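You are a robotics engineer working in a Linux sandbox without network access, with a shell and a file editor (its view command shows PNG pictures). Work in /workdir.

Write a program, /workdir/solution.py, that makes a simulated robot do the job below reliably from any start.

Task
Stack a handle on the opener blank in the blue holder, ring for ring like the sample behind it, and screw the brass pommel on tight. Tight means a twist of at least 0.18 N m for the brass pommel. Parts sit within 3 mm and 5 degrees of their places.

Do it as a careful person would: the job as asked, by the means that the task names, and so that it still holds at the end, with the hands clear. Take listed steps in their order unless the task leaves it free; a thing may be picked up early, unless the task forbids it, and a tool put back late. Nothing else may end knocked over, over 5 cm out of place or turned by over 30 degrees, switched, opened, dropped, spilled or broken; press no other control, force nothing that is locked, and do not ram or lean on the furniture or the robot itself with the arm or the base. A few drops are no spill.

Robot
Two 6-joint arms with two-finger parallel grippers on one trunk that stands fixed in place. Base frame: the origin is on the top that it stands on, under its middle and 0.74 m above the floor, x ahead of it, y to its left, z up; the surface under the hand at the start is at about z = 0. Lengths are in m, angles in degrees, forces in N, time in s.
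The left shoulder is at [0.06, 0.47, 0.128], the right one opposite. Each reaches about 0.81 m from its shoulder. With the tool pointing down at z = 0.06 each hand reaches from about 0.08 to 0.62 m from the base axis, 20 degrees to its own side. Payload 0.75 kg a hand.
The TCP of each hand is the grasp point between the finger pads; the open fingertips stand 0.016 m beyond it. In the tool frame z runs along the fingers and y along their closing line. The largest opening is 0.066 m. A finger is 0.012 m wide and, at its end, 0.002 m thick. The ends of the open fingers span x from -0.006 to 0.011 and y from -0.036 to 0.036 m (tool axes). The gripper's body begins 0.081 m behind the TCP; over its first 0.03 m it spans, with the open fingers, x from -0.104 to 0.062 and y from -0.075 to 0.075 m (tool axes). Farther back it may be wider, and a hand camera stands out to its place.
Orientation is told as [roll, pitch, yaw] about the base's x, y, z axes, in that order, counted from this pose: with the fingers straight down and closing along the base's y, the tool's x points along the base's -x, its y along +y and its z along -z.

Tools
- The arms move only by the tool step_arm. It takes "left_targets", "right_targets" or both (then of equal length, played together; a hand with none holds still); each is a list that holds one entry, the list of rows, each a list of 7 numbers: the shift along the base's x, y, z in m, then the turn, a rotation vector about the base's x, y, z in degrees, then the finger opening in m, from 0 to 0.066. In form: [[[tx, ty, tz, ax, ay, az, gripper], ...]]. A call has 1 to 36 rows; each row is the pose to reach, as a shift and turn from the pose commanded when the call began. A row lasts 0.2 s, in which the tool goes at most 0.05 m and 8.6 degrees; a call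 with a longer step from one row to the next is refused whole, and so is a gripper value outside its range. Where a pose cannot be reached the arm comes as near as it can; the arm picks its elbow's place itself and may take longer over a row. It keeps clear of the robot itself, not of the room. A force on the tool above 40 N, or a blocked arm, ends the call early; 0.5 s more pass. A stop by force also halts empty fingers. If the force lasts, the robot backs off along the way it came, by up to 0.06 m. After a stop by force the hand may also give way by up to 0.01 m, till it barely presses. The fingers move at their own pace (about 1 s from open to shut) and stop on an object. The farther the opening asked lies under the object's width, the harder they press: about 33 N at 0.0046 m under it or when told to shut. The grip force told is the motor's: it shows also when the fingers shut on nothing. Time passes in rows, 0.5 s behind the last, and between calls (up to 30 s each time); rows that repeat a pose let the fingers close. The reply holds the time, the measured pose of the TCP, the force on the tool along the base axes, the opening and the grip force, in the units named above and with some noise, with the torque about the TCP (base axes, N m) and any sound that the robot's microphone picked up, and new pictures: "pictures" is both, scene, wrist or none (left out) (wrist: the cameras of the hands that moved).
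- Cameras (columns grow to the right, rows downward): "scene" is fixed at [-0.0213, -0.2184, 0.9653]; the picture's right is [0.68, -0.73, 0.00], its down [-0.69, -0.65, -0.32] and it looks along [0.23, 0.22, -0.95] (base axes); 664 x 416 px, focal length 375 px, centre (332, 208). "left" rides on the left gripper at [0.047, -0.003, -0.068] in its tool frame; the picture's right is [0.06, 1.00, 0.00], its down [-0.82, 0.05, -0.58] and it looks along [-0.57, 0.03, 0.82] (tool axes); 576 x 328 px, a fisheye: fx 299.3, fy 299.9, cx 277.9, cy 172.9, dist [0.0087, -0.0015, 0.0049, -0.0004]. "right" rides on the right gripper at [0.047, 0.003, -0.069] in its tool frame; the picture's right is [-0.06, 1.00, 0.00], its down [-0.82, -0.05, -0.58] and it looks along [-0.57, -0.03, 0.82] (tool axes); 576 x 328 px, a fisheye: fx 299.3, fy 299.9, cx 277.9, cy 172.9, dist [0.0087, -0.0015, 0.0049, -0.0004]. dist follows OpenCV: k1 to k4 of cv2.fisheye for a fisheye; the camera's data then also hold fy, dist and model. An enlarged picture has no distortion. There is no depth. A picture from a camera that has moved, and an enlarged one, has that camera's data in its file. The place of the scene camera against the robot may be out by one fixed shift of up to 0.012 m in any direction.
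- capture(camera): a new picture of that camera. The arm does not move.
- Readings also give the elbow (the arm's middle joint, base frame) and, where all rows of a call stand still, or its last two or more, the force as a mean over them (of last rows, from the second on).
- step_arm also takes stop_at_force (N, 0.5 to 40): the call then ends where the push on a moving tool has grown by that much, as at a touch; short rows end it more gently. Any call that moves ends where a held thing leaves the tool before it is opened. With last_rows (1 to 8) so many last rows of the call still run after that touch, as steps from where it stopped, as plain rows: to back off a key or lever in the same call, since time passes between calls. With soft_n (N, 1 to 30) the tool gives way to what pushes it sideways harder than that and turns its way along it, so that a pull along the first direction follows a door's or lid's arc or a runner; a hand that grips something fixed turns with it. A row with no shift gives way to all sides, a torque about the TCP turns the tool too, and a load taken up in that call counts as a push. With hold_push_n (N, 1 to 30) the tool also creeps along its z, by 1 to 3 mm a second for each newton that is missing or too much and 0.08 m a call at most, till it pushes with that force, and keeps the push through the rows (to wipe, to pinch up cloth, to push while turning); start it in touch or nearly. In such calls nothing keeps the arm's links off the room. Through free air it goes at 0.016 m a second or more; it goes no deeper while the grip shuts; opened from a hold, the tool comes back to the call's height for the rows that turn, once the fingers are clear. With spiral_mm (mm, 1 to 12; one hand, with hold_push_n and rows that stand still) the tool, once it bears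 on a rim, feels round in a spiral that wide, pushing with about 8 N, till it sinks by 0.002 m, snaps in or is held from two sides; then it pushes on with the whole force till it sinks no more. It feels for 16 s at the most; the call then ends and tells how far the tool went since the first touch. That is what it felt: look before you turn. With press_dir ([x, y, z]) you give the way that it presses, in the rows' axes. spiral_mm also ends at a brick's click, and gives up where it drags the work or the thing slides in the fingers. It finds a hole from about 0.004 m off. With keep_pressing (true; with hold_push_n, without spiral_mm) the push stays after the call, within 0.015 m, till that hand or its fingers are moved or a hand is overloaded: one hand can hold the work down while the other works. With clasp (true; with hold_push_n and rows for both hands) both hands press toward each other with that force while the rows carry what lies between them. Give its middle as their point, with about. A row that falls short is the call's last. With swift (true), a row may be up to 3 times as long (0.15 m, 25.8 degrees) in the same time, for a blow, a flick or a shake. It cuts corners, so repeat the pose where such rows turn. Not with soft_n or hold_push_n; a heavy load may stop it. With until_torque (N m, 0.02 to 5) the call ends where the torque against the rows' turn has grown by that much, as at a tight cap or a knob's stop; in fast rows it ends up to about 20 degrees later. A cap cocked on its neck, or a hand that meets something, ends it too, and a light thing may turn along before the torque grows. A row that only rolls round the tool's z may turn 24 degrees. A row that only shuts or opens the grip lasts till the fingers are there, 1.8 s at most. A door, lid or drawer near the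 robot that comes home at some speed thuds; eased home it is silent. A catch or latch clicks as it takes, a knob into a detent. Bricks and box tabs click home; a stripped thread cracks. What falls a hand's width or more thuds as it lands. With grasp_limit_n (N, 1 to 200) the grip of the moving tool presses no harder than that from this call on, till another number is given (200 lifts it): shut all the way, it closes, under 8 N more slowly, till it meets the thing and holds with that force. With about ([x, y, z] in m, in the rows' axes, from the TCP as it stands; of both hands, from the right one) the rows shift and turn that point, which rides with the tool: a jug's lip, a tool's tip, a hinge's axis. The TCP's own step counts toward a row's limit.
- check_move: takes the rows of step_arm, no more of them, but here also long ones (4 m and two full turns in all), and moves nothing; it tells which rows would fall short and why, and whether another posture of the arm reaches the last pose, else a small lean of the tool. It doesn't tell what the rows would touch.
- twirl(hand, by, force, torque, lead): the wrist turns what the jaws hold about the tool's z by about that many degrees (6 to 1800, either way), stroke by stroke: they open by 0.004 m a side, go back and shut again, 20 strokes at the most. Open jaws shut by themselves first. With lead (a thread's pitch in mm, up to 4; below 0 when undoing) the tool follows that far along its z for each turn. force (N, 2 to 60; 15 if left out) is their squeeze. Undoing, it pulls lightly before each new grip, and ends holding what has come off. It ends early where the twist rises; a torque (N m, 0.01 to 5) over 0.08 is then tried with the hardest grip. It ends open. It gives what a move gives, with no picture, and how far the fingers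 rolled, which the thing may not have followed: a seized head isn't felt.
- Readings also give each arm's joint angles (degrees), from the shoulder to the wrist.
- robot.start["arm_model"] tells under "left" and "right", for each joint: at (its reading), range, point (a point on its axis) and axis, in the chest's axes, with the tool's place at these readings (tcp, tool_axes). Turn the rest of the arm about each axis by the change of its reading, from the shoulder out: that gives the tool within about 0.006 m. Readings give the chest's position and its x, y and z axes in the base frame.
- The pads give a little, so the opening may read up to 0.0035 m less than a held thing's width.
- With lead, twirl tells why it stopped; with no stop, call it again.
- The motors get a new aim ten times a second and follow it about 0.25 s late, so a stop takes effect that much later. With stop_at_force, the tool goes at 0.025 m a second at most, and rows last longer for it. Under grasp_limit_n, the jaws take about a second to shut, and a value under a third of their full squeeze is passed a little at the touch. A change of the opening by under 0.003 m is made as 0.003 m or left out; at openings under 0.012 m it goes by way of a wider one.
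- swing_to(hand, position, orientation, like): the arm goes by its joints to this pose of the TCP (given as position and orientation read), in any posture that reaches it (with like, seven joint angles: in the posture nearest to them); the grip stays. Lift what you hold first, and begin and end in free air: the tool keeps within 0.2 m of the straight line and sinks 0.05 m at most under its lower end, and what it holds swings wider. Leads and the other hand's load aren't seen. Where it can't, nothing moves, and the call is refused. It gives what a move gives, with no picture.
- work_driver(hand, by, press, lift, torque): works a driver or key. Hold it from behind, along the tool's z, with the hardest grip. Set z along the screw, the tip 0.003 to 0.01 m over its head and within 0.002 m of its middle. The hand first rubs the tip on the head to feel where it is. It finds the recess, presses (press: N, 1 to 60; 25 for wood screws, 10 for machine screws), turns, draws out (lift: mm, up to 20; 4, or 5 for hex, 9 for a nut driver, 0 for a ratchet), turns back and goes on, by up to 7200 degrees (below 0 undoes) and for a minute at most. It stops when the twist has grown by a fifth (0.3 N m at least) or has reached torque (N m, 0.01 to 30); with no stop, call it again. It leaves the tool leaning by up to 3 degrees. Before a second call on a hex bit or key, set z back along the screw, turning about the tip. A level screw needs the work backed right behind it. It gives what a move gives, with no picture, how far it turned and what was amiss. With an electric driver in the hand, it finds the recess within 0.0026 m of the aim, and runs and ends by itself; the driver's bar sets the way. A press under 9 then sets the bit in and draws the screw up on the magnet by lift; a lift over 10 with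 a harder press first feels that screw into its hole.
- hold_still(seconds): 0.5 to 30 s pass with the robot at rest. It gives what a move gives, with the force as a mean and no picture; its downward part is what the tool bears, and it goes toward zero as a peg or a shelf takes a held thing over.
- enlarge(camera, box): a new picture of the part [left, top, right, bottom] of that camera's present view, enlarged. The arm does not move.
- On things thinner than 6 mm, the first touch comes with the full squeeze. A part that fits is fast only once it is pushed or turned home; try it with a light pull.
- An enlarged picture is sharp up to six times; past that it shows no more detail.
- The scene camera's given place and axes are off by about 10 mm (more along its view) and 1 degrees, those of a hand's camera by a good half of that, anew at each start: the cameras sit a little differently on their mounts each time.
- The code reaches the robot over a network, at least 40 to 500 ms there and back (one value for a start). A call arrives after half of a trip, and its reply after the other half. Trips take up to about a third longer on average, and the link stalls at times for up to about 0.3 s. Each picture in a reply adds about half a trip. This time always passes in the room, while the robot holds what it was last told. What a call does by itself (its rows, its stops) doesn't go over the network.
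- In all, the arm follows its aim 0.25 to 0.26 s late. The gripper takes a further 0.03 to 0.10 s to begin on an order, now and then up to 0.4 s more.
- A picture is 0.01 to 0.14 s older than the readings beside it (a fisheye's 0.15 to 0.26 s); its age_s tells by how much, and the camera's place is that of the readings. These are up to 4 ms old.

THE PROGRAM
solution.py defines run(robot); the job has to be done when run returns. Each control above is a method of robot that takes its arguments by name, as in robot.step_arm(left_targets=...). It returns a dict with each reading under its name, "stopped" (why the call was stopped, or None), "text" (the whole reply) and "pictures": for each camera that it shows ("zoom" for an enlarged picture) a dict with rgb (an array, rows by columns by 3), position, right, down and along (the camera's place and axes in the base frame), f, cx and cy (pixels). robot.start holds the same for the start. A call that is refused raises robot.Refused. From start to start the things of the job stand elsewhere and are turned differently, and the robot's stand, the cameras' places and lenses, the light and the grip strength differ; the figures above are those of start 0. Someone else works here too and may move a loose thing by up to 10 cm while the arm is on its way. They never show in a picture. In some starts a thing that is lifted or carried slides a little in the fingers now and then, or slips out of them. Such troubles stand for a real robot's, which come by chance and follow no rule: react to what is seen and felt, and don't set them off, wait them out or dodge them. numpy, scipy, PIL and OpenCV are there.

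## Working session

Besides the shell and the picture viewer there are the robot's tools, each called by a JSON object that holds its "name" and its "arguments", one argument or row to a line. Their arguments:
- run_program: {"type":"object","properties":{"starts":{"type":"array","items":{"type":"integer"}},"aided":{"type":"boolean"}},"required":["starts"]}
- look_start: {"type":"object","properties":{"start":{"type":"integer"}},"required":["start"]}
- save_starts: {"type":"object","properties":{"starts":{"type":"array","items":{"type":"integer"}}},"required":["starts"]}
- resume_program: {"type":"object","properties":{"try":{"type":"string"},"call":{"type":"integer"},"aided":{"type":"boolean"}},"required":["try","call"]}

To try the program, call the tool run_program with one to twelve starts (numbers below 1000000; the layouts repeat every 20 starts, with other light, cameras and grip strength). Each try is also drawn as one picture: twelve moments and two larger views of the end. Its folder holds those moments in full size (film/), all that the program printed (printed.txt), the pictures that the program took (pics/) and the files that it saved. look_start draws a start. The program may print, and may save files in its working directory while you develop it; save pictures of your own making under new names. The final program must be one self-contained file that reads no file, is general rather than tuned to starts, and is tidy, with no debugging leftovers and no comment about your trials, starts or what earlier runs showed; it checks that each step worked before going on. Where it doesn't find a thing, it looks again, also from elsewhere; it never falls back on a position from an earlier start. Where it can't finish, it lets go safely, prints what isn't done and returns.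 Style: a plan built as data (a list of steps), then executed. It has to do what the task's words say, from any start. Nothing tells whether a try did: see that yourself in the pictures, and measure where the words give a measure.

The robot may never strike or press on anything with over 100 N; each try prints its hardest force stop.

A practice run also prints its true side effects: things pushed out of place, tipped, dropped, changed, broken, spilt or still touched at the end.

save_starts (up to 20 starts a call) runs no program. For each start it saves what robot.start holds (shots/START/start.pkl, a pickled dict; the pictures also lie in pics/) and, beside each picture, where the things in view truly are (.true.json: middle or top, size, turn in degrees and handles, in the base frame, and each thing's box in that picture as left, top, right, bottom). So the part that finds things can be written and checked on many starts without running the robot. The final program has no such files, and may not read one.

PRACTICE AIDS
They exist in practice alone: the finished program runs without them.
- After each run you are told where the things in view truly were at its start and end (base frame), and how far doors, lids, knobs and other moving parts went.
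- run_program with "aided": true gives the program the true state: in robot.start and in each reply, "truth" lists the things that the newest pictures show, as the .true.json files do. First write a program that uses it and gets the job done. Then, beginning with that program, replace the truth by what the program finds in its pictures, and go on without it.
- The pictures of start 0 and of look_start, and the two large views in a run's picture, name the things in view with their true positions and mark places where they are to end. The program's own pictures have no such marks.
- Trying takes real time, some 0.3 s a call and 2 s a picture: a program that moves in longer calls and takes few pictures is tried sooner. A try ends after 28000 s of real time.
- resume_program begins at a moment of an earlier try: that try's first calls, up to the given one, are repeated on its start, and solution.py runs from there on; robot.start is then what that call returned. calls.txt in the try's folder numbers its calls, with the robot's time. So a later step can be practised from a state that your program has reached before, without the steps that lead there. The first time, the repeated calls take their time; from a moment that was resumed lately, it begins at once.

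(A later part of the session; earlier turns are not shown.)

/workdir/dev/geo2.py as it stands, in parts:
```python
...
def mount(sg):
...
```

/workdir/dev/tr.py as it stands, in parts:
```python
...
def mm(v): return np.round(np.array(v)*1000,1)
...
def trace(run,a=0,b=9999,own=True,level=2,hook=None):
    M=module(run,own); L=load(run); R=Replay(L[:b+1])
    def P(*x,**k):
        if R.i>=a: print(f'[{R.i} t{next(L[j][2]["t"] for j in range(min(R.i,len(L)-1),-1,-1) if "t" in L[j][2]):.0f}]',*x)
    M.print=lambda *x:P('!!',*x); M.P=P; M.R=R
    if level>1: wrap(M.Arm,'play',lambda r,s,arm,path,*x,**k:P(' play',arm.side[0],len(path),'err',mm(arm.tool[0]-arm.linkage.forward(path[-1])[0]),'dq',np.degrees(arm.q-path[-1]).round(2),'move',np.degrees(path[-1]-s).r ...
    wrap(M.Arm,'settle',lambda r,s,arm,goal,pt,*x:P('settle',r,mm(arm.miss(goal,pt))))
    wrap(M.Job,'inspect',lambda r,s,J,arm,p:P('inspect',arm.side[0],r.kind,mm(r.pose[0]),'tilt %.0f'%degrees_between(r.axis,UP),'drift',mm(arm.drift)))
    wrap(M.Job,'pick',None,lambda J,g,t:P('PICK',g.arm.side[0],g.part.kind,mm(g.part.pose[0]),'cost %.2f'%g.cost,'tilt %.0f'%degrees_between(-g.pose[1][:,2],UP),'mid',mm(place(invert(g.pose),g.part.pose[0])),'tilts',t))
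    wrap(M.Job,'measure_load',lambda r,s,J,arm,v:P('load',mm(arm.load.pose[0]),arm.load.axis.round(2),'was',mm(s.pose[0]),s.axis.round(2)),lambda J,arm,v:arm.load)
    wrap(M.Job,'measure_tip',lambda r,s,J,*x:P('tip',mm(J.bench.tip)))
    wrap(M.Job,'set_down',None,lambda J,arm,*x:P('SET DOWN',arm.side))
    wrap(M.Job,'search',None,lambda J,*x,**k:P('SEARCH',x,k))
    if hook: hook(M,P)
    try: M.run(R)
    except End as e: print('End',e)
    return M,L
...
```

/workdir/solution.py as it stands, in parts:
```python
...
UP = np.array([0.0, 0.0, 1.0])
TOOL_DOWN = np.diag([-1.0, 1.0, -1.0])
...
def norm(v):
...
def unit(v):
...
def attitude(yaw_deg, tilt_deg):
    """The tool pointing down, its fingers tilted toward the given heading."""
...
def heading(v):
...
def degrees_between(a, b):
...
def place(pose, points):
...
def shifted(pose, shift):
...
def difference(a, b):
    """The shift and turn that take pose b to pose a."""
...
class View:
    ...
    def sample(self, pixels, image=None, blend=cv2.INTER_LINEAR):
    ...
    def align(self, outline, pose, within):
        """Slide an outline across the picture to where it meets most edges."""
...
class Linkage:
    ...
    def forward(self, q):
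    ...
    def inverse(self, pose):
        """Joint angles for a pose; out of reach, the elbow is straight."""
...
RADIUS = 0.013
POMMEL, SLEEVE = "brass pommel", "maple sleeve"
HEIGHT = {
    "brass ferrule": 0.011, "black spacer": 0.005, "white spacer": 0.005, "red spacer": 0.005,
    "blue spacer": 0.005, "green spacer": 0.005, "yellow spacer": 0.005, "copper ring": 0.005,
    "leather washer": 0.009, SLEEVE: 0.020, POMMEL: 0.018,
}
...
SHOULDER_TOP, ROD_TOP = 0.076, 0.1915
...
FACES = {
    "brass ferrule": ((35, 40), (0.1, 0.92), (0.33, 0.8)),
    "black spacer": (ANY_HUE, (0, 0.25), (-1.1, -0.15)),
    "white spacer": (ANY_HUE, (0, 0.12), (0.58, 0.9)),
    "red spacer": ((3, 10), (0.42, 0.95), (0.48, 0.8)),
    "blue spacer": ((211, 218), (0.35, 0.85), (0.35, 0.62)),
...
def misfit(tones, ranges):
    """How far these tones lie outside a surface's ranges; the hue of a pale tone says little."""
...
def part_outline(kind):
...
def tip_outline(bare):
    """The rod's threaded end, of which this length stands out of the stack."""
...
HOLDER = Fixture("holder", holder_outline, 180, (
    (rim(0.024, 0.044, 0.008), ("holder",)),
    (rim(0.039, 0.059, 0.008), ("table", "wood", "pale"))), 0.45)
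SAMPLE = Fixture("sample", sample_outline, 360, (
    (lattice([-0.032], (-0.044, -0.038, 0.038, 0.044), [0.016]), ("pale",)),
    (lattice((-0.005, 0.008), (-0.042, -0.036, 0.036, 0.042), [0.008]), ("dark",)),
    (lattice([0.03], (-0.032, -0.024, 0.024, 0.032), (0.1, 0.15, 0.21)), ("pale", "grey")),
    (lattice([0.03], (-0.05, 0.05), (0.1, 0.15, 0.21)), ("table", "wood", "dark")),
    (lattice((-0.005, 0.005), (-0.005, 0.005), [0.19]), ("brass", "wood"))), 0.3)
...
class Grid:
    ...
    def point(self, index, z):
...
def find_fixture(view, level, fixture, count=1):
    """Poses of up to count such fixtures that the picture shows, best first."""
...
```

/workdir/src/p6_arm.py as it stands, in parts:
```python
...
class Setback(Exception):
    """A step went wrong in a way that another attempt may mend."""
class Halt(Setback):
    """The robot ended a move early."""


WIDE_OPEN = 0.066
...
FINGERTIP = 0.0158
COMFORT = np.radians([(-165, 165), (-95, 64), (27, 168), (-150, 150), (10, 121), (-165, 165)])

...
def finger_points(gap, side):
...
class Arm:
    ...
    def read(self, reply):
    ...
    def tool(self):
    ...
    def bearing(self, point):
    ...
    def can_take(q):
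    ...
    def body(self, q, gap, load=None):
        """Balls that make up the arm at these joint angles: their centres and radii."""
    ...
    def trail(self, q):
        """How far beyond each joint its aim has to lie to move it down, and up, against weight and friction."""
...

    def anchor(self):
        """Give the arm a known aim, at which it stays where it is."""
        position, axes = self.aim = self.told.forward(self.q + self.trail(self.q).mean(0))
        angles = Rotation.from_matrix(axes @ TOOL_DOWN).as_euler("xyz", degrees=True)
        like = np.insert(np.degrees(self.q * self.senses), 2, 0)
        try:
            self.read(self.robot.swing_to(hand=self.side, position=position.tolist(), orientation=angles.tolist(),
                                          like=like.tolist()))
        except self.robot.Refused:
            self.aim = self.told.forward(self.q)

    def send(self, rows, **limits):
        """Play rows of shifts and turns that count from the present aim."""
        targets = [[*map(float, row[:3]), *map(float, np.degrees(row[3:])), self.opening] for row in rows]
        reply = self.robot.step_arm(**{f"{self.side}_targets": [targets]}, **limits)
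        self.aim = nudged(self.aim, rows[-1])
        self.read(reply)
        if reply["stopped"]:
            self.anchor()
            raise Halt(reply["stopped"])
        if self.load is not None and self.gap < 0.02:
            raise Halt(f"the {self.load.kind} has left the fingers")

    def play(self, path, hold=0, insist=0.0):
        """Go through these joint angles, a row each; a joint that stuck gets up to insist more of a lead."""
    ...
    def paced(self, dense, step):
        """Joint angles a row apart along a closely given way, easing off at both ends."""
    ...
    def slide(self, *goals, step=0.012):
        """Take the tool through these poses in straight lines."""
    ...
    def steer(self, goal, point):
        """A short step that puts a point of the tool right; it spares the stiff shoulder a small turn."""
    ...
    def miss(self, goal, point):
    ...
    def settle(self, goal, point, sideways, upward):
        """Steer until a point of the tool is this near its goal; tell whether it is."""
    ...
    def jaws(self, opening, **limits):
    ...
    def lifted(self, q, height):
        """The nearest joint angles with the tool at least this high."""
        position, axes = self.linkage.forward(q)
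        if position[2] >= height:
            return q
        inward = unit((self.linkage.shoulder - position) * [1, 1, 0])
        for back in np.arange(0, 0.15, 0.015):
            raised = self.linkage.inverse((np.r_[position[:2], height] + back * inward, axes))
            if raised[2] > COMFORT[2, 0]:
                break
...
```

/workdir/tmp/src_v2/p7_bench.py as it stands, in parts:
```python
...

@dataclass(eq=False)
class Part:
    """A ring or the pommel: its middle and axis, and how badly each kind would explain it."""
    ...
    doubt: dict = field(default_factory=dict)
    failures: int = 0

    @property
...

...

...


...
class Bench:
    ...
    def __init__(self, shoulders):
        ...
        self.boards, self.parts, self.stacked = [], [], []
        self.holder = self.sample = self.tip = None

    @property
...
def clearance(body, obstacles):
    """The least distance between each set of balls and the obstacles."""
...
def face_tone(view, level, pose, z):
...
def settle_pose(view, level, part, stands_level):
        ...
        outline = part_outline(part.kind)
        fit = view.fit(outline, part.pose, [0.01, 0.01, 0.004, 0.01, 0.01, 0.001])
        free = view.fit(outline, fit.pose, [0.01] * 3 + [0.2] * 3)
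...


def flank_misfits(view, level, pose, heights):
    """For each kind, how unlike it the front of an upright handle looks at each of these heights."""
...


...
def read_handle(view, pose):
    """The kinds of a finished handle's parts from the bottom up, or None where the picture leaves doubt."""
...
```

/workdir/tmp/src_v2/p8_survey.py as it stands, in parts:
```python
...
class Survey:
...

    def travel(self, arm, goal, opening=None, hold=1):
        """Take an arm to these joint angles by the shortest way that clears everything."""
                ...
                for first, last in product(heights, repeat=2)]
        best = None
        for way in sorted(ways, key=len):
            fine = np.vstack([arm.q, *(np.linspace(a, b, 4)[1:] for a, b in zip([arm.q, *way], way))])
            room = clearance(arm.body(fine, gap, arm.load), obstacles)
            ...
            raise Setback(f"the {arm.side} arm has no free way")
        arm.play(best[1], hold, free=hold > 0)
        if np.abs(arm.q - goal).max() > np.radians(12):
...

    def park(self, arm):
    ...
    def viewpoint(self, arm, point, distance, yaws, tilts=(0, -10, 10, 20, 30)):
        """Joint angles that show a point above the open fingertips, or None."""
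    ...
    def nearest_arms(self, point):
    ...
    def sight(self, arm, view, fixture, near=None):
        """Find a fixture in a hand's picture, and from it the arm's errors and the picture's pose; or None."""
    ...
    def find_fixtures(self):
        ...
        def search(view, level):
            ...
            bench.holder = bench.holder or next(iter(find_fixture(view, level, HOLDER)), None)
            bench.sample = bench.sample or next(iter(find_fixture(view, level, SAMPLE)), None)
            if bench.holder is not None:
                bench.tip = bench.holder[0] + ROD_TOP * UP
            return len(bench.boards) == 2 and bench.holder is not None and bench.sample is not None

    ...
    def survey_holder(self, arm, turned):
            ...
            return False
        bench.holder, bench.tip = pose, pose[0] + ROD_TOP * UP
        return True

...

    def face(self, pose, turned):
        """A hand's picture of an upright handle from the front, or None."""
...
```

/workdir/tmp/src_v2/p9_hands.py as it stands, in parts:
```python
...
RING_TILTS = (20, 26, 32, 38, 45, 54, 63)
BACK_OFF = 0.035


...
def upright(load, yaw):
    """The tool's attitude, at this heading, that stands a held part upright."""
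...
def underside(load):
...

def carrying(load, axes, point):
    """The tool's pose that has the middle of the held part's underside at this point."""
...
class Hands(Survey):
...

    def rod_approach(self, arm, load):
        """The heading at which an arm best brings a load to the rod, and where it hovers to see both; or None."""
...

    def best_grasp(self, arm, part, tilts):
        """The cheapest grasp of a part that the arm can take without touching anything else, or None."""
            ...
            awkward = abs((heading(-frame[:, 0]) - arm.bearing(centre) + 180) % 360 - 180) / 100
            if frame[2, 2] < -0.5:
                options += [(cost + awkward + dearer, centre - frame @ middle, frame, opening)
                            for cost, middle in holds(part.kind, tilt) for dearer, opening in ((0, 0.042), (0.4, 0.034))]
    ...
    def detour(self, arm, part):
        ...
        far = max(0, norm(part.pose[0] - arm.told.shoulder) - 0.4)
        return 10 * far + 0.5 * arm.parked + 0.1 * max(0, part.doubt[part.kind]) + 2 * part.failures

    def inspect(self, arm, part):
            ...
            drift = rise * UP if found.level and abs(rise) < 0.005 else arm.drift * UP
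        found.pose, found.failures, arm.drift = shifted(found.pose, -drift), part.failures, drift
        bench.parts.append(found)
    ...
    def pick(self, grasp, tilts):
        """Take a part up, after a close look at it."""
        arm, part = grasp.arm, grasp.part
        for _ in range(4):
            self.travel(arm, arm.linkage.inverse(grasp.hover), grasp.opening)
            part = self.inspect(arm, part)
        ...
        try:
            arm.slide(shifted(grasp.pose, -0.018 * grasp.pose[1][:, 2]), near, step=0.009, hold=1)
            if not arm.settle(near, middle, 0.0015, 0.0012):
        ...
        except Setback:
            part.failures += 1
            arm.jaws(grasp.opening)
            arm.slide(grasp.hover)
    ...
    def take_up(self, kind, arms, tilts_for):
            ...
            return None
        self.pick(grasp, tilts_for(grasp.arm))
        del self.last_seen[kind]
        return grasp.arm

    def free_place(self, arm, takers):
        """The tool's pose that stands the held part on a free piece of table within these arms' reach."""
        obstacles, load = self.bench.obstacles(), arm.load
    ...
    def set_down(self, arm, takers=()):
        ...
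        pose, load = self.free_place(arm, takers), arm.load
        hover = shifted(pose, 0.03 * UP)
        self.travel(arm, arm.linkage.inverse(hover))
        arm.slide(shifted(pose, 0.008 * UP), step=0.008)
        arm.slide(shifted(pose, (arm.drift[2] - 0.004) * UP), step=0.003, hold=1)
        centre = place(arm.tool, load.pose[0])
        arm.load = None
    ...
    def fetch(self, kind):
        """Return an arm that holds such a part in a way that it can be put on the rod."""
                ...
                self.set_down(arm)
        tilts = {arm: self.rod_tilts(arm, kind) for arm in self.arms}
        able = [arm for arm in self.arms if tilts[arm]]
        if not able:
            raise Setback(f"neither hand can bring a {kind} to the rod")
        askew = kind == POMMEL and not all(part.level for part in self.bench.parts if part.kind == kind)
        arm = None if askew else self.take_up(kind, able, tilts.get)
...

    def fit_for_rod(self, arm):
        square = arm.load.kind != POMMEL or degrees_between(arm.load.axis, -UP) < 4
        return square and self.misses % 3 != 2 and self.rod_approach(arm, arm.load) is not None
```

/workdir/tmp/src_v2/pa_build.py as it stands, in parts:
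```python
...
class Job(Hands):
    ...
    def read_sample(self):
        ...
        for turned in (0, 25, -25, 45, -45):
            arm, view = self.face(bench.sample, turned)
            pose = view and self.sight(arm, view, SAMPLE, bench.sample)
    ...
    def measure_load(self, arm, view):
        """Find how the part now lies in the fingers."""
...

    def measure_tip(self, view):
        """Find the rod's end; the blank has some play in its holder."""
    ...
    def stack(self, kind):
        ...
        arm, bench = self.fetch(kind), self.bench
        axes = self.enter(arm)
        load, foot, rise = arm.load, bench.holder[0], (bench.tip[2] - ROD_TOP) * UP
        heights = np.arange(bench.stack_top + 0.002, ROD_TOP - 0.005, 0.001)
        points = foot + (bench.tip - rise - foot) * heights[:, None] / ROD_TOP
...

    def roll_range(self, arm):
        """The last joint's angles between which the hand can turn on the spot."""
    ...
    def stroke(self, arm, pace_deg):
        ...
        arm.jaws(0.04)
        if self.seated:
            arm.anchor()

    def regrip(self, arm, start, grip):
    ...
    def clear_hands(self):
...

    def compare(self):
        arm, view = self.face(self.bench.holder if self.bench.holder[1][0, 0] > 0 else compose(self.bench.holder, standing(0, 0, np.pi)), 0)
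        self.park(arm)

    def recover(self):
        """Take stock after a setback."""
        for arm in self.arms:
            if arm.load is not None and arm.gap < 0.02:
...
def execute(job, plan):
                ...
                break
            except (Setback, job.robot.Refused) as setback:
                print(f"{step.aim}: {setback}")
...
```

```bash
cd /workdir; python3 - <<'E'
def sub(path,old,new,count=1):
    s=open(path).read(); assert old in s,(path,old); open(path,'w').write(s.replace(old,new,count))
def between(path,a,b,new):
    s=open(path).read(); i=s.index(a); j=s.index(b,i) if b else len(s); open(path,'w').write(s[:i]+new+s[j:])
P6,P7,P8,P9,PA='src/p6_arm.py','src/p7_bench.py','src/p8_survey.py','src/p9_hands.py','src/pa_build.py'
between(P6,"    def anchor(self):","    def send(",'''    def anchor(self):
        """Give the arm a known aim, at which it stays where it is."""
        aim = self.told.forward(self.q + self.trail(self.q).mean(0))
        angles = Rotation.from_matrix(aim[1] @ TOOL_DOWN).as_euler("xyz", degrees=True)
        like = np.insert(np.degrees(self.q * self.senses), 2, 0)
        self.aim = self.told.forward(self.q)
        with suppress(self.robot.Refused):
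            reply = self.robot.swing_to(hand=self.side, position=aim[0].tolist(), orientation=angles.tolist(),
                                        like=like.tolist())
            self.read(reply)
            self.aim = self.told.forward(self.q) if reply["stopped"] else aim

''')
sub(P6,'"""The robot ended a move early."""','"""A move ended early, or without its load."""')
sub(P7,"    failures: int = 0\n","    failed_attitudes: list = field(default_factory=list)\n")
sub(P7,"        self.holder = self.sample = self.tip = None\n",'''        self.holder = self.sample = None

    @property
    def tip(self):
        return self.holder[0] + ROD_TOP * UP
''')
between(P8,"    def travel(self","        best = None\n",'''    def ways(self, arm, goal):
        """Rows of joint angles that lead to a goal: the short ways first, then those that swerve to the front."""
        heights = (0, 0.08, 0.14, 0.2, 0.255, 0.29) if self.sightings else (0.3,)
        ends = [np.unique([arm.lifted(q, height) for height in heights], axis=0) for q in (arm.q, goal)]
        for swerve in (0, 0.25, 0.5):
            ways = []
            for first, last in product(*ends):
                middle = (first + last) / 2
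                middle[0] -= swerve * np.sign(middle[0])
                bends = [arm.q, first, middle, last, goal]
                ways.append(arm.paced(np.vstack([np.linspace(a, b, 20) for a, b in zip(bends, bends[1:])]), 0.04))
            yield from sorted(ways, key=len)

    def travel(self, arm, goal, opening=None, hold=1):
        """Take an arm to these joint angles by the shortest way that clears everything."""
        for other in self.arms:
            if other is not arm and goal is not arm.home:
                self.park(other)
        arm.opening = arm.opening if opening is None else opening
        obstacles, gap = self.bench.obstacles(), max(arm.gap, arm.opening)
''')
sub(P8,"for way in sorted(ways, key=len):\n            fine","for way in self.ways(arm, goal):\n            fine")
sub(P8,"arm.play(best[1], hold, free=hold > 0)","arm.play(best[1], hold)")
sub(P8,'''            bench.sample = bench.sample or next(iter(find_fixture(view, level, SAMPLE)), None)
            if bench.holder is not None:
                bench.tip = bench.holder[0] + ROD_TOP * UP
''','''            if bench.holder is not None and bench.sample is None:
                behind = [pose for pose in find_fixture(view, level, SAMPLE, 3) if pose[0][0] > bench.holder[0][0]]
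                bench.sample = next(iter(behind), None)
''')
sub(P8,"        bench.holder, bench.tip = pose, pose[0] + ROD_TOP * UP\n","        bench.holder = pose\n")
between(P8,"    def face(self",None,'''    def face(self, foot, yaw_for):
        """An arm and its picture of the upright handle at this place, or None twice."""
        middle = foot + 0.125 * UP
        for arm in self.nearest_arms(middle):
            q = self.viewpoint(arm, middle, 0.26, yaw_for(arm) + np.array([0, 15, -15, 30, -30]), (30, 20, 10))
            if q is not None:
                self.travel(arm, q, WIDE_OPEN, hold=2)
                return arm, arm.look(middle, 135)
        return None, None
''')
between(P9,"    def rod_approach(","    def best_grasp(",'''    def rod_end(self, arm):
        """Where the rod's end is by this arm's reckoning."""
        return self.bench.tip if arm.rod_drift is None else self.bench.tip + arm.rod_drift

    def rod_approach(self, arm, load, elbows=(50, 38, 24)):
        """The heading at which an arm best brings a load to the rod, and where it hovers to see both; or None."""
        obstacles, tip = self.bench.obstacles(), self.rod_end(arm)
        turns = POMMEL_TURNS if load.kind == POMMEL else RING_TURNS
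        turns = turns[self.misses % 3:] + turns[:self.misses % 3]
        above, margin = (0.027, 0.028) if arm.rod_drift is None else (0.017, 0.023)
        for elbow, turned in product(np.radians(elbows), turns):
            yaw = arm.bearing(tip) + turned
            axes = upright(load, yaw)
            eye = axes @ (arm.mount[0] - underside(load))
            aside = max(0, margin - above * (norm(eye[:2]) - RADIUS) / max(eye[2], 0.01))
            hover = carrying(load, axes, tip + above * UP - aside * unit(eye * [1, 1, 0]))
            q = np.array([arm.linkage.inverse(pose) for pose in (hover, carrying(load, axes, tip + 0.004 * UP))])
            if arm.can_take(q).all() and q[:, 2].min() > elbow and clearance(arm.body(q[0], 0.03), obstacles)[0] > 0.008:
                return yaw, hover
        return None

    def rod_tilts(self, kind):
        """For each arm, the tilts of the tool with which it can bring such a part to the rod, with reach to spare."""
        for elbow in (52, 42, 30, 24):
            tilts = {arm: [tilt for tilt in ((0,) if kind == POMMEL else RING_TILTS) if self.rod_approach(
                arm, Part(kind, (np.array([0.002, 0, 0.01]), attitude(0, tilt).T)), [elbow])] for arm in self.arms}
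            if any(tilts.values()):
                return tilts
        raise Setback(f"neither hand can bring a {kind} to the rod")

''')
sub(P9,"BACK_OFF = 0.035\n","RING_TURNS = (0, 15, -15, 30, -30, 50, -50, 90, -90)\nPOMMEL_TURNS = (145, 130, 115, 90, 60, 30, 0, -45, -90)\nBACK_OFF = 0.035\n")
sub(P9,"            if frame[2, 2] < -0.5:\n","            awkward += 1.5 * sum(np.sum(frame * failed) > 2.8 for failed in part.failed_attitudes)\n            if frame[2, 2] < -0.5:\n")
sub(P9,"+ 2 * part.failures","+ len(part.failed_attitudes)")
sub(P9,"found.pose, found.failures, arm.drift = shifted(found.pose, -drift), part.failures, drift","found.pose, found.failed_attitudes, arm.drift = shifted(found.pose, -drift), part.failed_attitudes, drift")
sub(P9,"        arm, part = grasp.arm, grasp.part\n","        arm, part = grasp.arm, grasp.part\n        part.failed_attitudes.append(grasp.pose[1])\n") if 0 else None
sub(P9,"near, step=0.009, hold=1)","near, step=0.009)")
sub(P9,"            part.failures += 1\n","")
sub(P9,"        self.pick(grasp, tilts_for(grasp.arm))\n",'''        try:
            self.pick(grasp, tilts_for(grasp.arm))
        except Setback:
            grasp.part.failed_attitudes.append(grasp.pose[1])
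            raise
''')
between(P9,"        hover = shifted(pose, 0.03 * UP)\n        self.travel(arm, arm.linkage.inverse(hover))","        centre = place(arm.tool, load.pose[0])",'''        overhang = max(0, -place(pose, finger_points(arm.gap, 1))[:, 2].min())
        touch = shifted(pose, (overhang + arm.drift[2]) * UP)
        self.travel(arm, arm.linkage.inverse(shifted(touch, 0.03 * UP)))
        arm.slide(shifted(touch, 0.006 * UP), step=0.008)
        arm.slide(shifted(touch, -0.003 * UP), step=0.003)
''')
sub(P9,'''        tilts = {arm: self.rod_tilts(arm, kind) for arm in self.arms}
        able = [arm for arm in self.arms if tilts[arm]]
        if not able:
            raise Setback(f"neither hand can bring a {kind} to the rod")
''','''        tilts = self.rod_tilts(kind)
        able = [arm for arm in self.nearest_arms(self.bench.tip) if tilts[arm]]
''')
sub(P9,"self.misses % 3 != 2","self.misses % 4 != 3")
sub(P6,"(27, 168)","(23, 168)")
sub(P6,"if raised[2] > COMFORT[2, 0]:","if raised[2] > np.radians(32):")
between(PA,"    def measure_tip(","    def roll_range(",'''    def measure_tip(self, arm, view):
        """Find the rod's end; the blank has some play in its holder."""
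        outline, tip = tip_outline(ROD_TOP - self.bench.stack_top), self.rod_end(arm)

        def best(starts, within):
            fits = [view.fit(outline, view.align(outline, (start, np.eye(3)), within)[0], UPRIGHT_SPREAD) for start in starts]
            return max(fits, key=lambda fit: fit.support * min(1, fit.seen + 0.55))

        fit = best(tip + np.outer((0, 0.005, -0.005, 0.01, -0.01), unit(tip - view.pose[0])), 0.012)
        fit = best(fit.pose[0] + np.outer(np.linspace(-0.012, 0.012, 7), UP), 0.002)
        arm.rod_drift = fit.pose[0] - self.bench.tip
        if fit.support < 0.6 or fit.seen < 0.9 or norm(arm.rod_drift) > 0.022:
            arm.rod_drift = None
            raise Setback("the rod's end doesn't show")

    def line_up(self, arm):
        """Bring the held part just over the rod's end; return the tool's attitude there."""
        for look in range(3):
            approach = self.rod_approach(arm, arm.load)
            if approach is None:
                raise Setback(f"the {arm.load.kind} can't be brought to the rod as it is held")
            yaw, hover = approach
            change = difference(hover, arm.tool)
            if look and norm(change[:3]) < 0.016 and norm(change[3:]) < np.radians(10):
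                break
            self.travel(arm, arm.linkage.inverse(hover), hold=2)
            view = arm.look((self.rod_end(arm) + place(arm.tool, arm.load.pose[0])) / 2, 100)
            self.measure_load(arm, view)
            self.measure_tip(arm, view)
        if not is_square(arm.load):
            raise Setback("the pommel has turned in the fingers")
        axes = upright(arm.load, yaw)
        near = carrying(arm.load, axes, self.rod_end(arm) + 0.0045 * UP)
        arm.slide(shifted(near, 0.005 * UP), near, step=0.007)
        if not arm.settle(near, underside(arm.load), 0.0007, 0.002):
            raise Setback(f"the {arm.load.kind} doesn't come to rest over the rod")
        return axes

    def enter(self, arm, depth):
        """Put the held part's hole over the rod's end, this deep."""
        self.misses += 1
        axes, load, tip = self.line_up(arm), arm.load, self.rod_end(arm)
        entered = carrying(load, axes, tip - depth * UP)
        try:
            arm.slide(entered, step=0.004)
            if arm.miss(entered, underside(load))[2] > depth - 0.004:
                arm.steer(entered, underside(load))
            self.measure_load(arm, arm.look(place(arm.tool, load.pose[0]), 90))
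            if (tip - place(arm.tool, underside(arm.load)))[2] < 0.0025 or degrees_between(load.axis, arm.load.axis) > 9:
                raise Setback(f"the {load.kind} caught on the rod's end")
        except Setback:
            arm.slide(shifted(arm.tool, 0.025 * UP), step=0.008)
            raise
        self.misses = 0

    def lower(self, arm):
        """Guide the ring down the rod as far as the fingers may go, let it go and return a picture of the stack."""
        bench, load, axes = self.bench, arm.load, arm.tool[1]
        points = bench.holder[0] + np.arange(bench.stack_top + 0.002, ROD_TOP - 0.006, 0.001)[:, None] * UP
        q = arm.linkage.inverse((points - axes @ underside(load), np.tile(axes, (len(points), 1, 1))))
        barred = ~arm.can_take(q) | (clearance(arm.body(q, 0.022), bench.obstacles()) < 0.002)
        arm.load = None
        if not barred[-1:].all():
            with suppress(Halt):
                lowest = points[np.flatnonzero(barred).max(initial=-1) + 1]
                arm.slide(carrying(load, axes, lowest + arm.rod_drift), step=0.011)
        arm.jaws(0.04)
        view = arm.look(bench.holder[0] + arm.rod_drift + (bench.stack_top + HEIGHT[load.kind]) * UP, 90)
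        arm.slide(shifted(arm.tool, 0.035 * unit(axes[:, 0] * [1, 1, 0]) + 0.012 * UP), step=0.02)
        return view

    def view_handle(self, turned):
        """A picture of the handle from the side, with its pose taken from the holder, and its light; or None twice."""
        holder = self.bench.holder
        arm, view = self.face(holder[0], lambda arm: arm.bearing(holder[0]) + turned)
        pose = view and self.sight(arm, view, HOLDER, holder)
        if pose is None:
            return None, None
        view.pose = shifted(view.pose, holder[0] - pose[0])
        return view, arm.level

    def has_landed(self, kind):
        """Whether a ring that left the fingers at the rod lies on the stack."""
        bench = self.bench
        if kind not in self.last_seen or norm((self.last_seen[kind] - bench.tip)[:2]) > 0.04:
            return False
        views = (self.view_handle(turned) for turned in (0, 40, -40))
        return any(tops_stack(view, level, kind, bench.holder[0] + bench.stack_top * UP) for view, level in views if view)

    def stack(self, kind):
        """Put a ring on the rod and see that it lies on the stack."""
        bench = self.bench
        if not self.has_landed(kind):
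            arm = self.fetch(kind)
            self.enter(arm, 0.006)
            self.last_seen[kind] = bench.tip
            view = self.lower(arm)
            if not tops_stack(view, arm.level, kind, bench.holder[0] + arm.rod_drift + bench.stack_top * UP):
                raise Setback(f"the {kind} doesn't show on the stack")
        del self.last_seen[kind]
        bench.stacked.append(kind)

''')
sub(PA,"        self.enter(arm)\n        arm.load = None\n","        self.enter(arm, 0.007)\n        arm.load = None\n")
sub(PA,"        if self.seated:\n            arm.anchor()\n","")
sub(PA,"self.face(bench.sample, turned)","self.face(bench.sample[0], lambda arm: heading(bench.sample[1][:, 0]) + turned)")
between(PA,"    def compare(self):","    def recover(",'''    def compare(self):
        for turned in (0, 40, -40):
            view, level = self.view_handle(turned)
            print("compare", view and read_handle(view, self.bench.holder) == self.pattern)
        self.clear_hands()

''')
between(P9,"    def fit_for_rod(",None,'''    def fit_for_rod(self, arm):
        return is_square(arm.load) and self.misses % 4 != 3 and self.rod_approach(arm, arm.load) is not None
''')
sub(P9,"def carrying(",'''def is_square(load):
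    """Whether a held part can be turned on the rod, if it has to be, by rolling the tool."""
    return load.kind != POMMEL or degrees_between(load.axis, -UP) < 4


def carrying(''')
sub(P7,"def flank_misfits(",'''def tops_stack(view, level, kind, top):
    """Whether the picture shows a ring of this kind lying on the stack that ended at this point."""
    outline, middle = part_outline(kind), top + HEIGHT[kind] / 2 * UP
    starts = [view.align(outline, (middle + depth * unit(middle - view.pose[0]), np.eye(3)), 0.008)[0]
              for depth in (0, 0.005, -0.005)]
    fit = max((view.fit(outline, start, UPRIGHT_SPREAD) for start in starts), key=lambda fit: fit.support)
    face = face_tone(view, level, fit.pose, HEIGHT[kind] / 2)
    print("tops", kind, round(fit.support, 2), (1000 * (fit.pose[0] - middle)).round(1), face.round(2), misfit(face, FACES[kind]).round(1))
    return fit.support > 0.45 and abs(fit.pose[0][2] - middle[2]) < 0.0045 and misfit(face, FACES[kind]) < 40


def flank_misfits(''')
sub(P7,"@dataclass(eq=False)\nclass Part:","UPRIGHT_SPREAD = [0.01, 0.01, 0.004, 0.01, 0.01, 0.001]\n\n\n@dataclass(eq=False)\nclass Part:")
sub(P7,"view.fit(outline, part.pose, [0.01, 0.01, 0.004, 0.01, 0.01, 0.001])","view.fit(outline, part.pose, UPRIGHT_SPREAD)")
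sub(PA,"except (Setback, job.robot.Refused) as setback:","except (Setback, job.robot.Refused) as setback:")
s=open('dev/tr.py').read()
s=s.replace(",'lead',np.degrees(arm.lead).round(2))",")").replace("P('tip',mm(J.bench.tip))","P('tip',mm(J.rod_end(x[0]) if hasattr(J,'rod_end') else J.bench.tip))")
open('dev/tr.py','w').write(s)
E
dev/build.sh dev/rec.py; python3 -m pyflakes solution.py 2>/dev/null | head; cat > dev/fake.py <<'E'
E
```

```text
1950 solution.py
```

```bash
cd /workdir; python3 - <<'E' 2>&1 | tail -30 | cut -c1-200
import sys; sys.path.insert(0,'dev')
from tr import *
trace('016_start1',0,9999,own=False,level=1)
E
```

```text
[8 t17] !! find the boards, the holder and the sample: the left arm fell short of its goal
End 9 step_arm
```

{"name": "run_program", "arguments": {
  "starts": [3,1],
  "aided": true
}}

```text
start 3: the program ran to its end; ended at 522 s after 323 calls; force stops 0; side effects: none; picture: runs/018_start3/film.png
truly, at the start (base frame, m): brass ferrule middle [0.221, 0.128, 0.023], turned -68.0 degrees; black spacer middle [0.248, -0.211, 0.02], turned -112.0 degrees; red spacer middle [0.188, 0.052, 0.02], turned -68.0 degrees; white spacer middle [0.258, -0.34, 0.02], turned -112.0 degrees; leather washer middle [0.253, 0.203, 0.022], turned -68.0 degrees; leather washer middle [0.205, -0.319, 0.022], turned -112.0 degrees; copper ring middle [0.145, 0.16, 0.02], turned -68.0 degrees; maple sleeve middle [0.297, -0.022, 0.01], turned 79.0 degrees; copper ring middle [0.302, -0.233, 0.02], turned -112.0 degrees; leather washer middle [0.296, 0.095, 0.022], turned -68.0 degrees; leather washer middle [0.356, -0.254, 0.022], turned -112.0 degrees; white spacer middle [0.226, -0.265, 0.02], turned -112.0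 degrees; blue spacer middle [0.199, 0.182, 0.02], turned -68.0 degrees; black spacer middle [0.275, 0.149, 0.02], turned -68.0 degrees; brass pommel middle [0.254, -0.387, 0.009], turned 82.0 degrees; opener blank middle [0.3, -0.1, 0.1], turned -90.0 degrees
truly, at the end (base frame, m): brass ferrule middle [0.3, -0.1, 0.082], turned -36.0 degrees; black spacer middle [0.3, -0.1, 0.089], turned -94.0 degrees; red spacer middle [0.3, -0.1, 0.094], turned -73.0 degrees; white spacer middle [0.3, -0.1, 0.17], turned -73.0 degrees; leather washer middle [0.3, -0.1, 0.154], turned -39.0 degrees; leather washer middle [0.3, -0.1, 0.106], turned -89.0 degrees; copper ring middle [0.3, -0.1, 0.147], turned -36.0 degrees; maple sleeve middle [0.3, -0.1, 0.135], turned 174.0 degrees; copper ring middle [0.3, -0.1, 0.122], turned -85.0 degrees; leather washer middle [0.3, -0.1, 0.163], turned -40.0 degrees; leather washer middle [0.3, -0.1, 0.115], turned -76.0 degrees; white spacer middle [0.3, -0.1, 0.099], turned -94.0 degrees; blue spacer middle [0.3, -0.1, 0.175], turned -45.0 degrees; black spacer middle [0.3, -0.1, 0.18], turned -42.0 degrees; brass pommel middle [0.3, -0.1, 0.192], turned -170.0 degrees; yellow spacer middle [0.31, -0.363, 0.02], turned -112.0 degrees
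tops brass ferrule 0.89 [ 1.5 -1.6 -0.4] [34.99  0.68  0.43] 0.0
tops black spacer 0.75 [-0.9  0.5 -0.7] [43.32  0.07 -1.35] 6.5
tops red spacer 0.85 [ 0.5  0.2 -0.7] [7.78 0.92 0.1 ] 14.7
tops white spacer 0.85 [-0.1  0.1 -0.2] [6.754e+01 4.000e-02 3.200e-01] 6.8
tops leather washer 0.83 [ 0.2 -0.2 -0.1] [23.92  0.62 -0.53] 18.5
tops leather washer 0.79 [-0.1  0.1 -0.3] [22.94  0.64 -0.56] 21.2
tops copper ring 0.87 [-0.1  0.  -0.5] [24.7   0.71  0.35] 0.2
tops maple sleeve 0.87 [-0.2  0.4 -1. ] [37.17  0.47  0.24] 10.2
tops copper ring 0.82 [ 0.6 -0.3 -0.9] [21.68  0.7   0.58] 0.0
tops leather washer 0.83 [ 0.3 -0.7 -1.1] [20.69  0.53 -0.37] 7.3
tops leather washer 0.82 [ 1.  -0.  -1.3] [20.67  0.54 -0.15] 0.2
tops white spacer 0.86 [-0.2  0.2 -1.5] [5.092e+01 3.000e-02 3.500e-01] 5.3
tops blue spacer 0.9 [ 0.  -0.7 -1.1] [213.12   0.72   0.27] 0.6
tops black spacer 0.76 [ 0.5 -0.8 -1.2] [31.1   0.17 -0.87] 0.0
twist 0.11 j6 50.0 gap 0.0250
twist 0.04 j6 52.7 gap 0.0248
twist 0.21 j6 54.8 gap 0.0248
twist 0.21 j6 57.1 gap 0.0248
twist 0.23 j6 59.3 gap 0.0248
twist 0.28 j6 61.7 gap 0.0248
compare True
compare True
compare True
The handle is stacked and tight.

start 1: the program ran to its end; ended at 759 s after 542 calls; force stops 0; side effects: none; picture: runs/018_start1/film.png
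truly, at the start (base frame, m): brass ferrule middle [0.192, 0.234, 0.023], turned -57.0 degrees; black spacer middle [0.011, -0.136, 0.02], turned -84.0 degrees; red spacer middle [0.175, 0.154, 0.02], turned -57.0 degrees; white spacer middle [0.081, -0.246, 0.02], turned -84.0 degrees; leather washer middle [0.209, 0.314, 0.022], turned -57.0 degrees; leather washer middle [0.023, -0.251, 0.022], turned -84.0 degrees; copper ring middle [0.112, 0.251, 0.02], turned -57.0 degrees; maple sleeve middle [0.165, 0.028, 0.01], turned 125.0 degrees; copper ring middle [0.069, -0.13, 0.02], turned -84.0 degrees; leather washer middle [0.272, 0.217, 0.022], turned -57.0 degrees; leather washer middle [0.127, -0.124, 0.022], turned -84.0 degrees; white spacer middle [0.017, -0.194, 0.02], turned -84.0 degrees; blue spacer middle [0.16, 0.283, 0.02], turned -57.0 degrees; black spacer middle [0.241, 0.266, 0.02], turned -57.0 degrees; brass pommel middle [0.075, -0.188, 0.026], turned -84.0 degrees; left ring board middle [0.192, 0.234, 0.011], turned -57.0 degrees
truly, at the end (base frame, m): brass ferrule middle [0.1, 0.05, 0.082], turned -67.0 degrees; black spacer middle [0.1, 0.05, 0.18], turned -51.0 degrees; red spacer middle [0.1, 0.05, 0.094], turned -58.0 degrees; white spacer middle [0.1, 0.05, 0.17], turned -45.0 degrees; leather washer middle [0.1, 0.05, 0.154], turned -86.0 degrees; leather washer middle [0.1, 0.05, 0.106], turned -88.0 degrees; copper ring middle [0.1, 0.05, 0.122], turned -55.0 degrees; maple sleeve middle [0.1, 0.05, 0.134], turned -179.0 degrees; copper ring middle [0.1, 0.05, 0.147], turned -30.0 degrees; leather washer middle [0.1, 0.05, 0.163], turned -82.0 degrees; leather washer middle [0.1, 0.05, 0.115], turned -34.0 degrees; white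 spacer middle [0.1, 0.05, 0.099], turned -55.0 degrees; blue spacer middle [0.1, 0.05, 0.175], turned -69.0 degrees; black spacer middle [0.1, 0.05, 0.089], turned -84.0 degrees; brass pommel middle [0.1, 0.05, 0.195], turned 38.0 degrees; opener blank middle [0.1, 0.05, 0.1], turned -91.0 degrees
find the boards, the holder and the sample: the boards, the holder and the sample aren't all to be seen
tops brass ferrule 0.9 [-0.3 -1.4  0. ] [39.57  0.55  0.64] 0.0
tops black spacer 0.85 [ 0.2 -1.8 -0.3] [49.76  0.09 -0.69] 0.0
tops red spacer 0.89 [-0.2 -1.3 -0. ] [6.25 0.76 0.26] 4.8
tops white spacer 0.85 [ 0.3 -1.3  0.4] [32.32  0.11  0.28] 9.2
stack ring 5 (leather washer): the leather washer caught on the rod's end
tops leather washer 0.8 [-0.3 -1.1 -0.5] [21.17  0.55 -0.3 ] 3.9
tops leather washer 0.77 [ 0.2 -1.   0.5] [21.75  0.61 -0.76] 43.5
stack ring 6 (leather washer): the leather washer doesn't show on the stack
tops leather washer 0.8 [-0.4  0.9  3.9] [20.13  0.51  0.17] 0.0
tops copper ring 0.9 [-0.4 -1.2 -0.8] [23.43  0.6   0.67] 0.0
tops maple sleeve 0.9 [-0.2 -0.5 -0.7] [36.12  0.4   0.52] 0.1
tops copper ring 0.86 [ 0.5 -0.4 -0. ] [22.94  0.57  0.5 ] 0.0
tops leather washer 0.87 [-0.2 -0.6 -0.8] [21.37  0.49 -0.12] 0.1
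tops leather washer 0.83 [-0.  -0.5 -0.9] [23.07  0.49 -0.29] 3.6
tops white spacer 0.86 [-0.2 -0.2 -0.4] [33.4  0.1  0.3] 7.8
tops blue spacer 0.91 [ 0.5 -0.5 -1.4] [213.55   0.65   0.35] 0.0
tops black spacer 0.86 [ 0.2  0.1 -0.8] [30.88  0.11 -0.9 ] 0.0
screw the pommel down: the pommel doesn't seat
screw the pommel down: the pommel doesn't seat
screw the pommel down: the pommel doesn't seat
Not done: screw the pommel down; tighten the pommel; clear the hands; compare the handle with the sample
```

```bash
cd /workdir; ls; wc -l src/*.py; cat dev/build.sh; ls runs | tail -20
```

```text
__pycache__
dev
pics
runs
shots
solution.py
src
start0
tmp
   15 src/p0_head.py
  123 src/p1_geometry.py
  152 src/p2_view.py
   59 src/p3_kin.py
  159 src/p4_things.py
   48 src/p5_find.py
  249 src/p6_arm.py
  309 src/p7_bench.py
  249 src/p8_survey.py
  282 src/p9_hands.py
  287 src/pa_build.py
 1932 total
#!/bin/bash
# build.sh [extra files...] -> solution.py
cd /workdir; cat src/p*.py "$@" > solution.py; python3 -m py_compile solution.py && wc -l solution.py
008_start17
008_start2
008_start3
008_start6
008_start7
008_start8
009_start0
009_start7
010_start7
011_start2
011_start3
012_start3
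013_start3
014_start3
015_start3
016_start1
016_start3
017_start4
018_start1
018_start3
```

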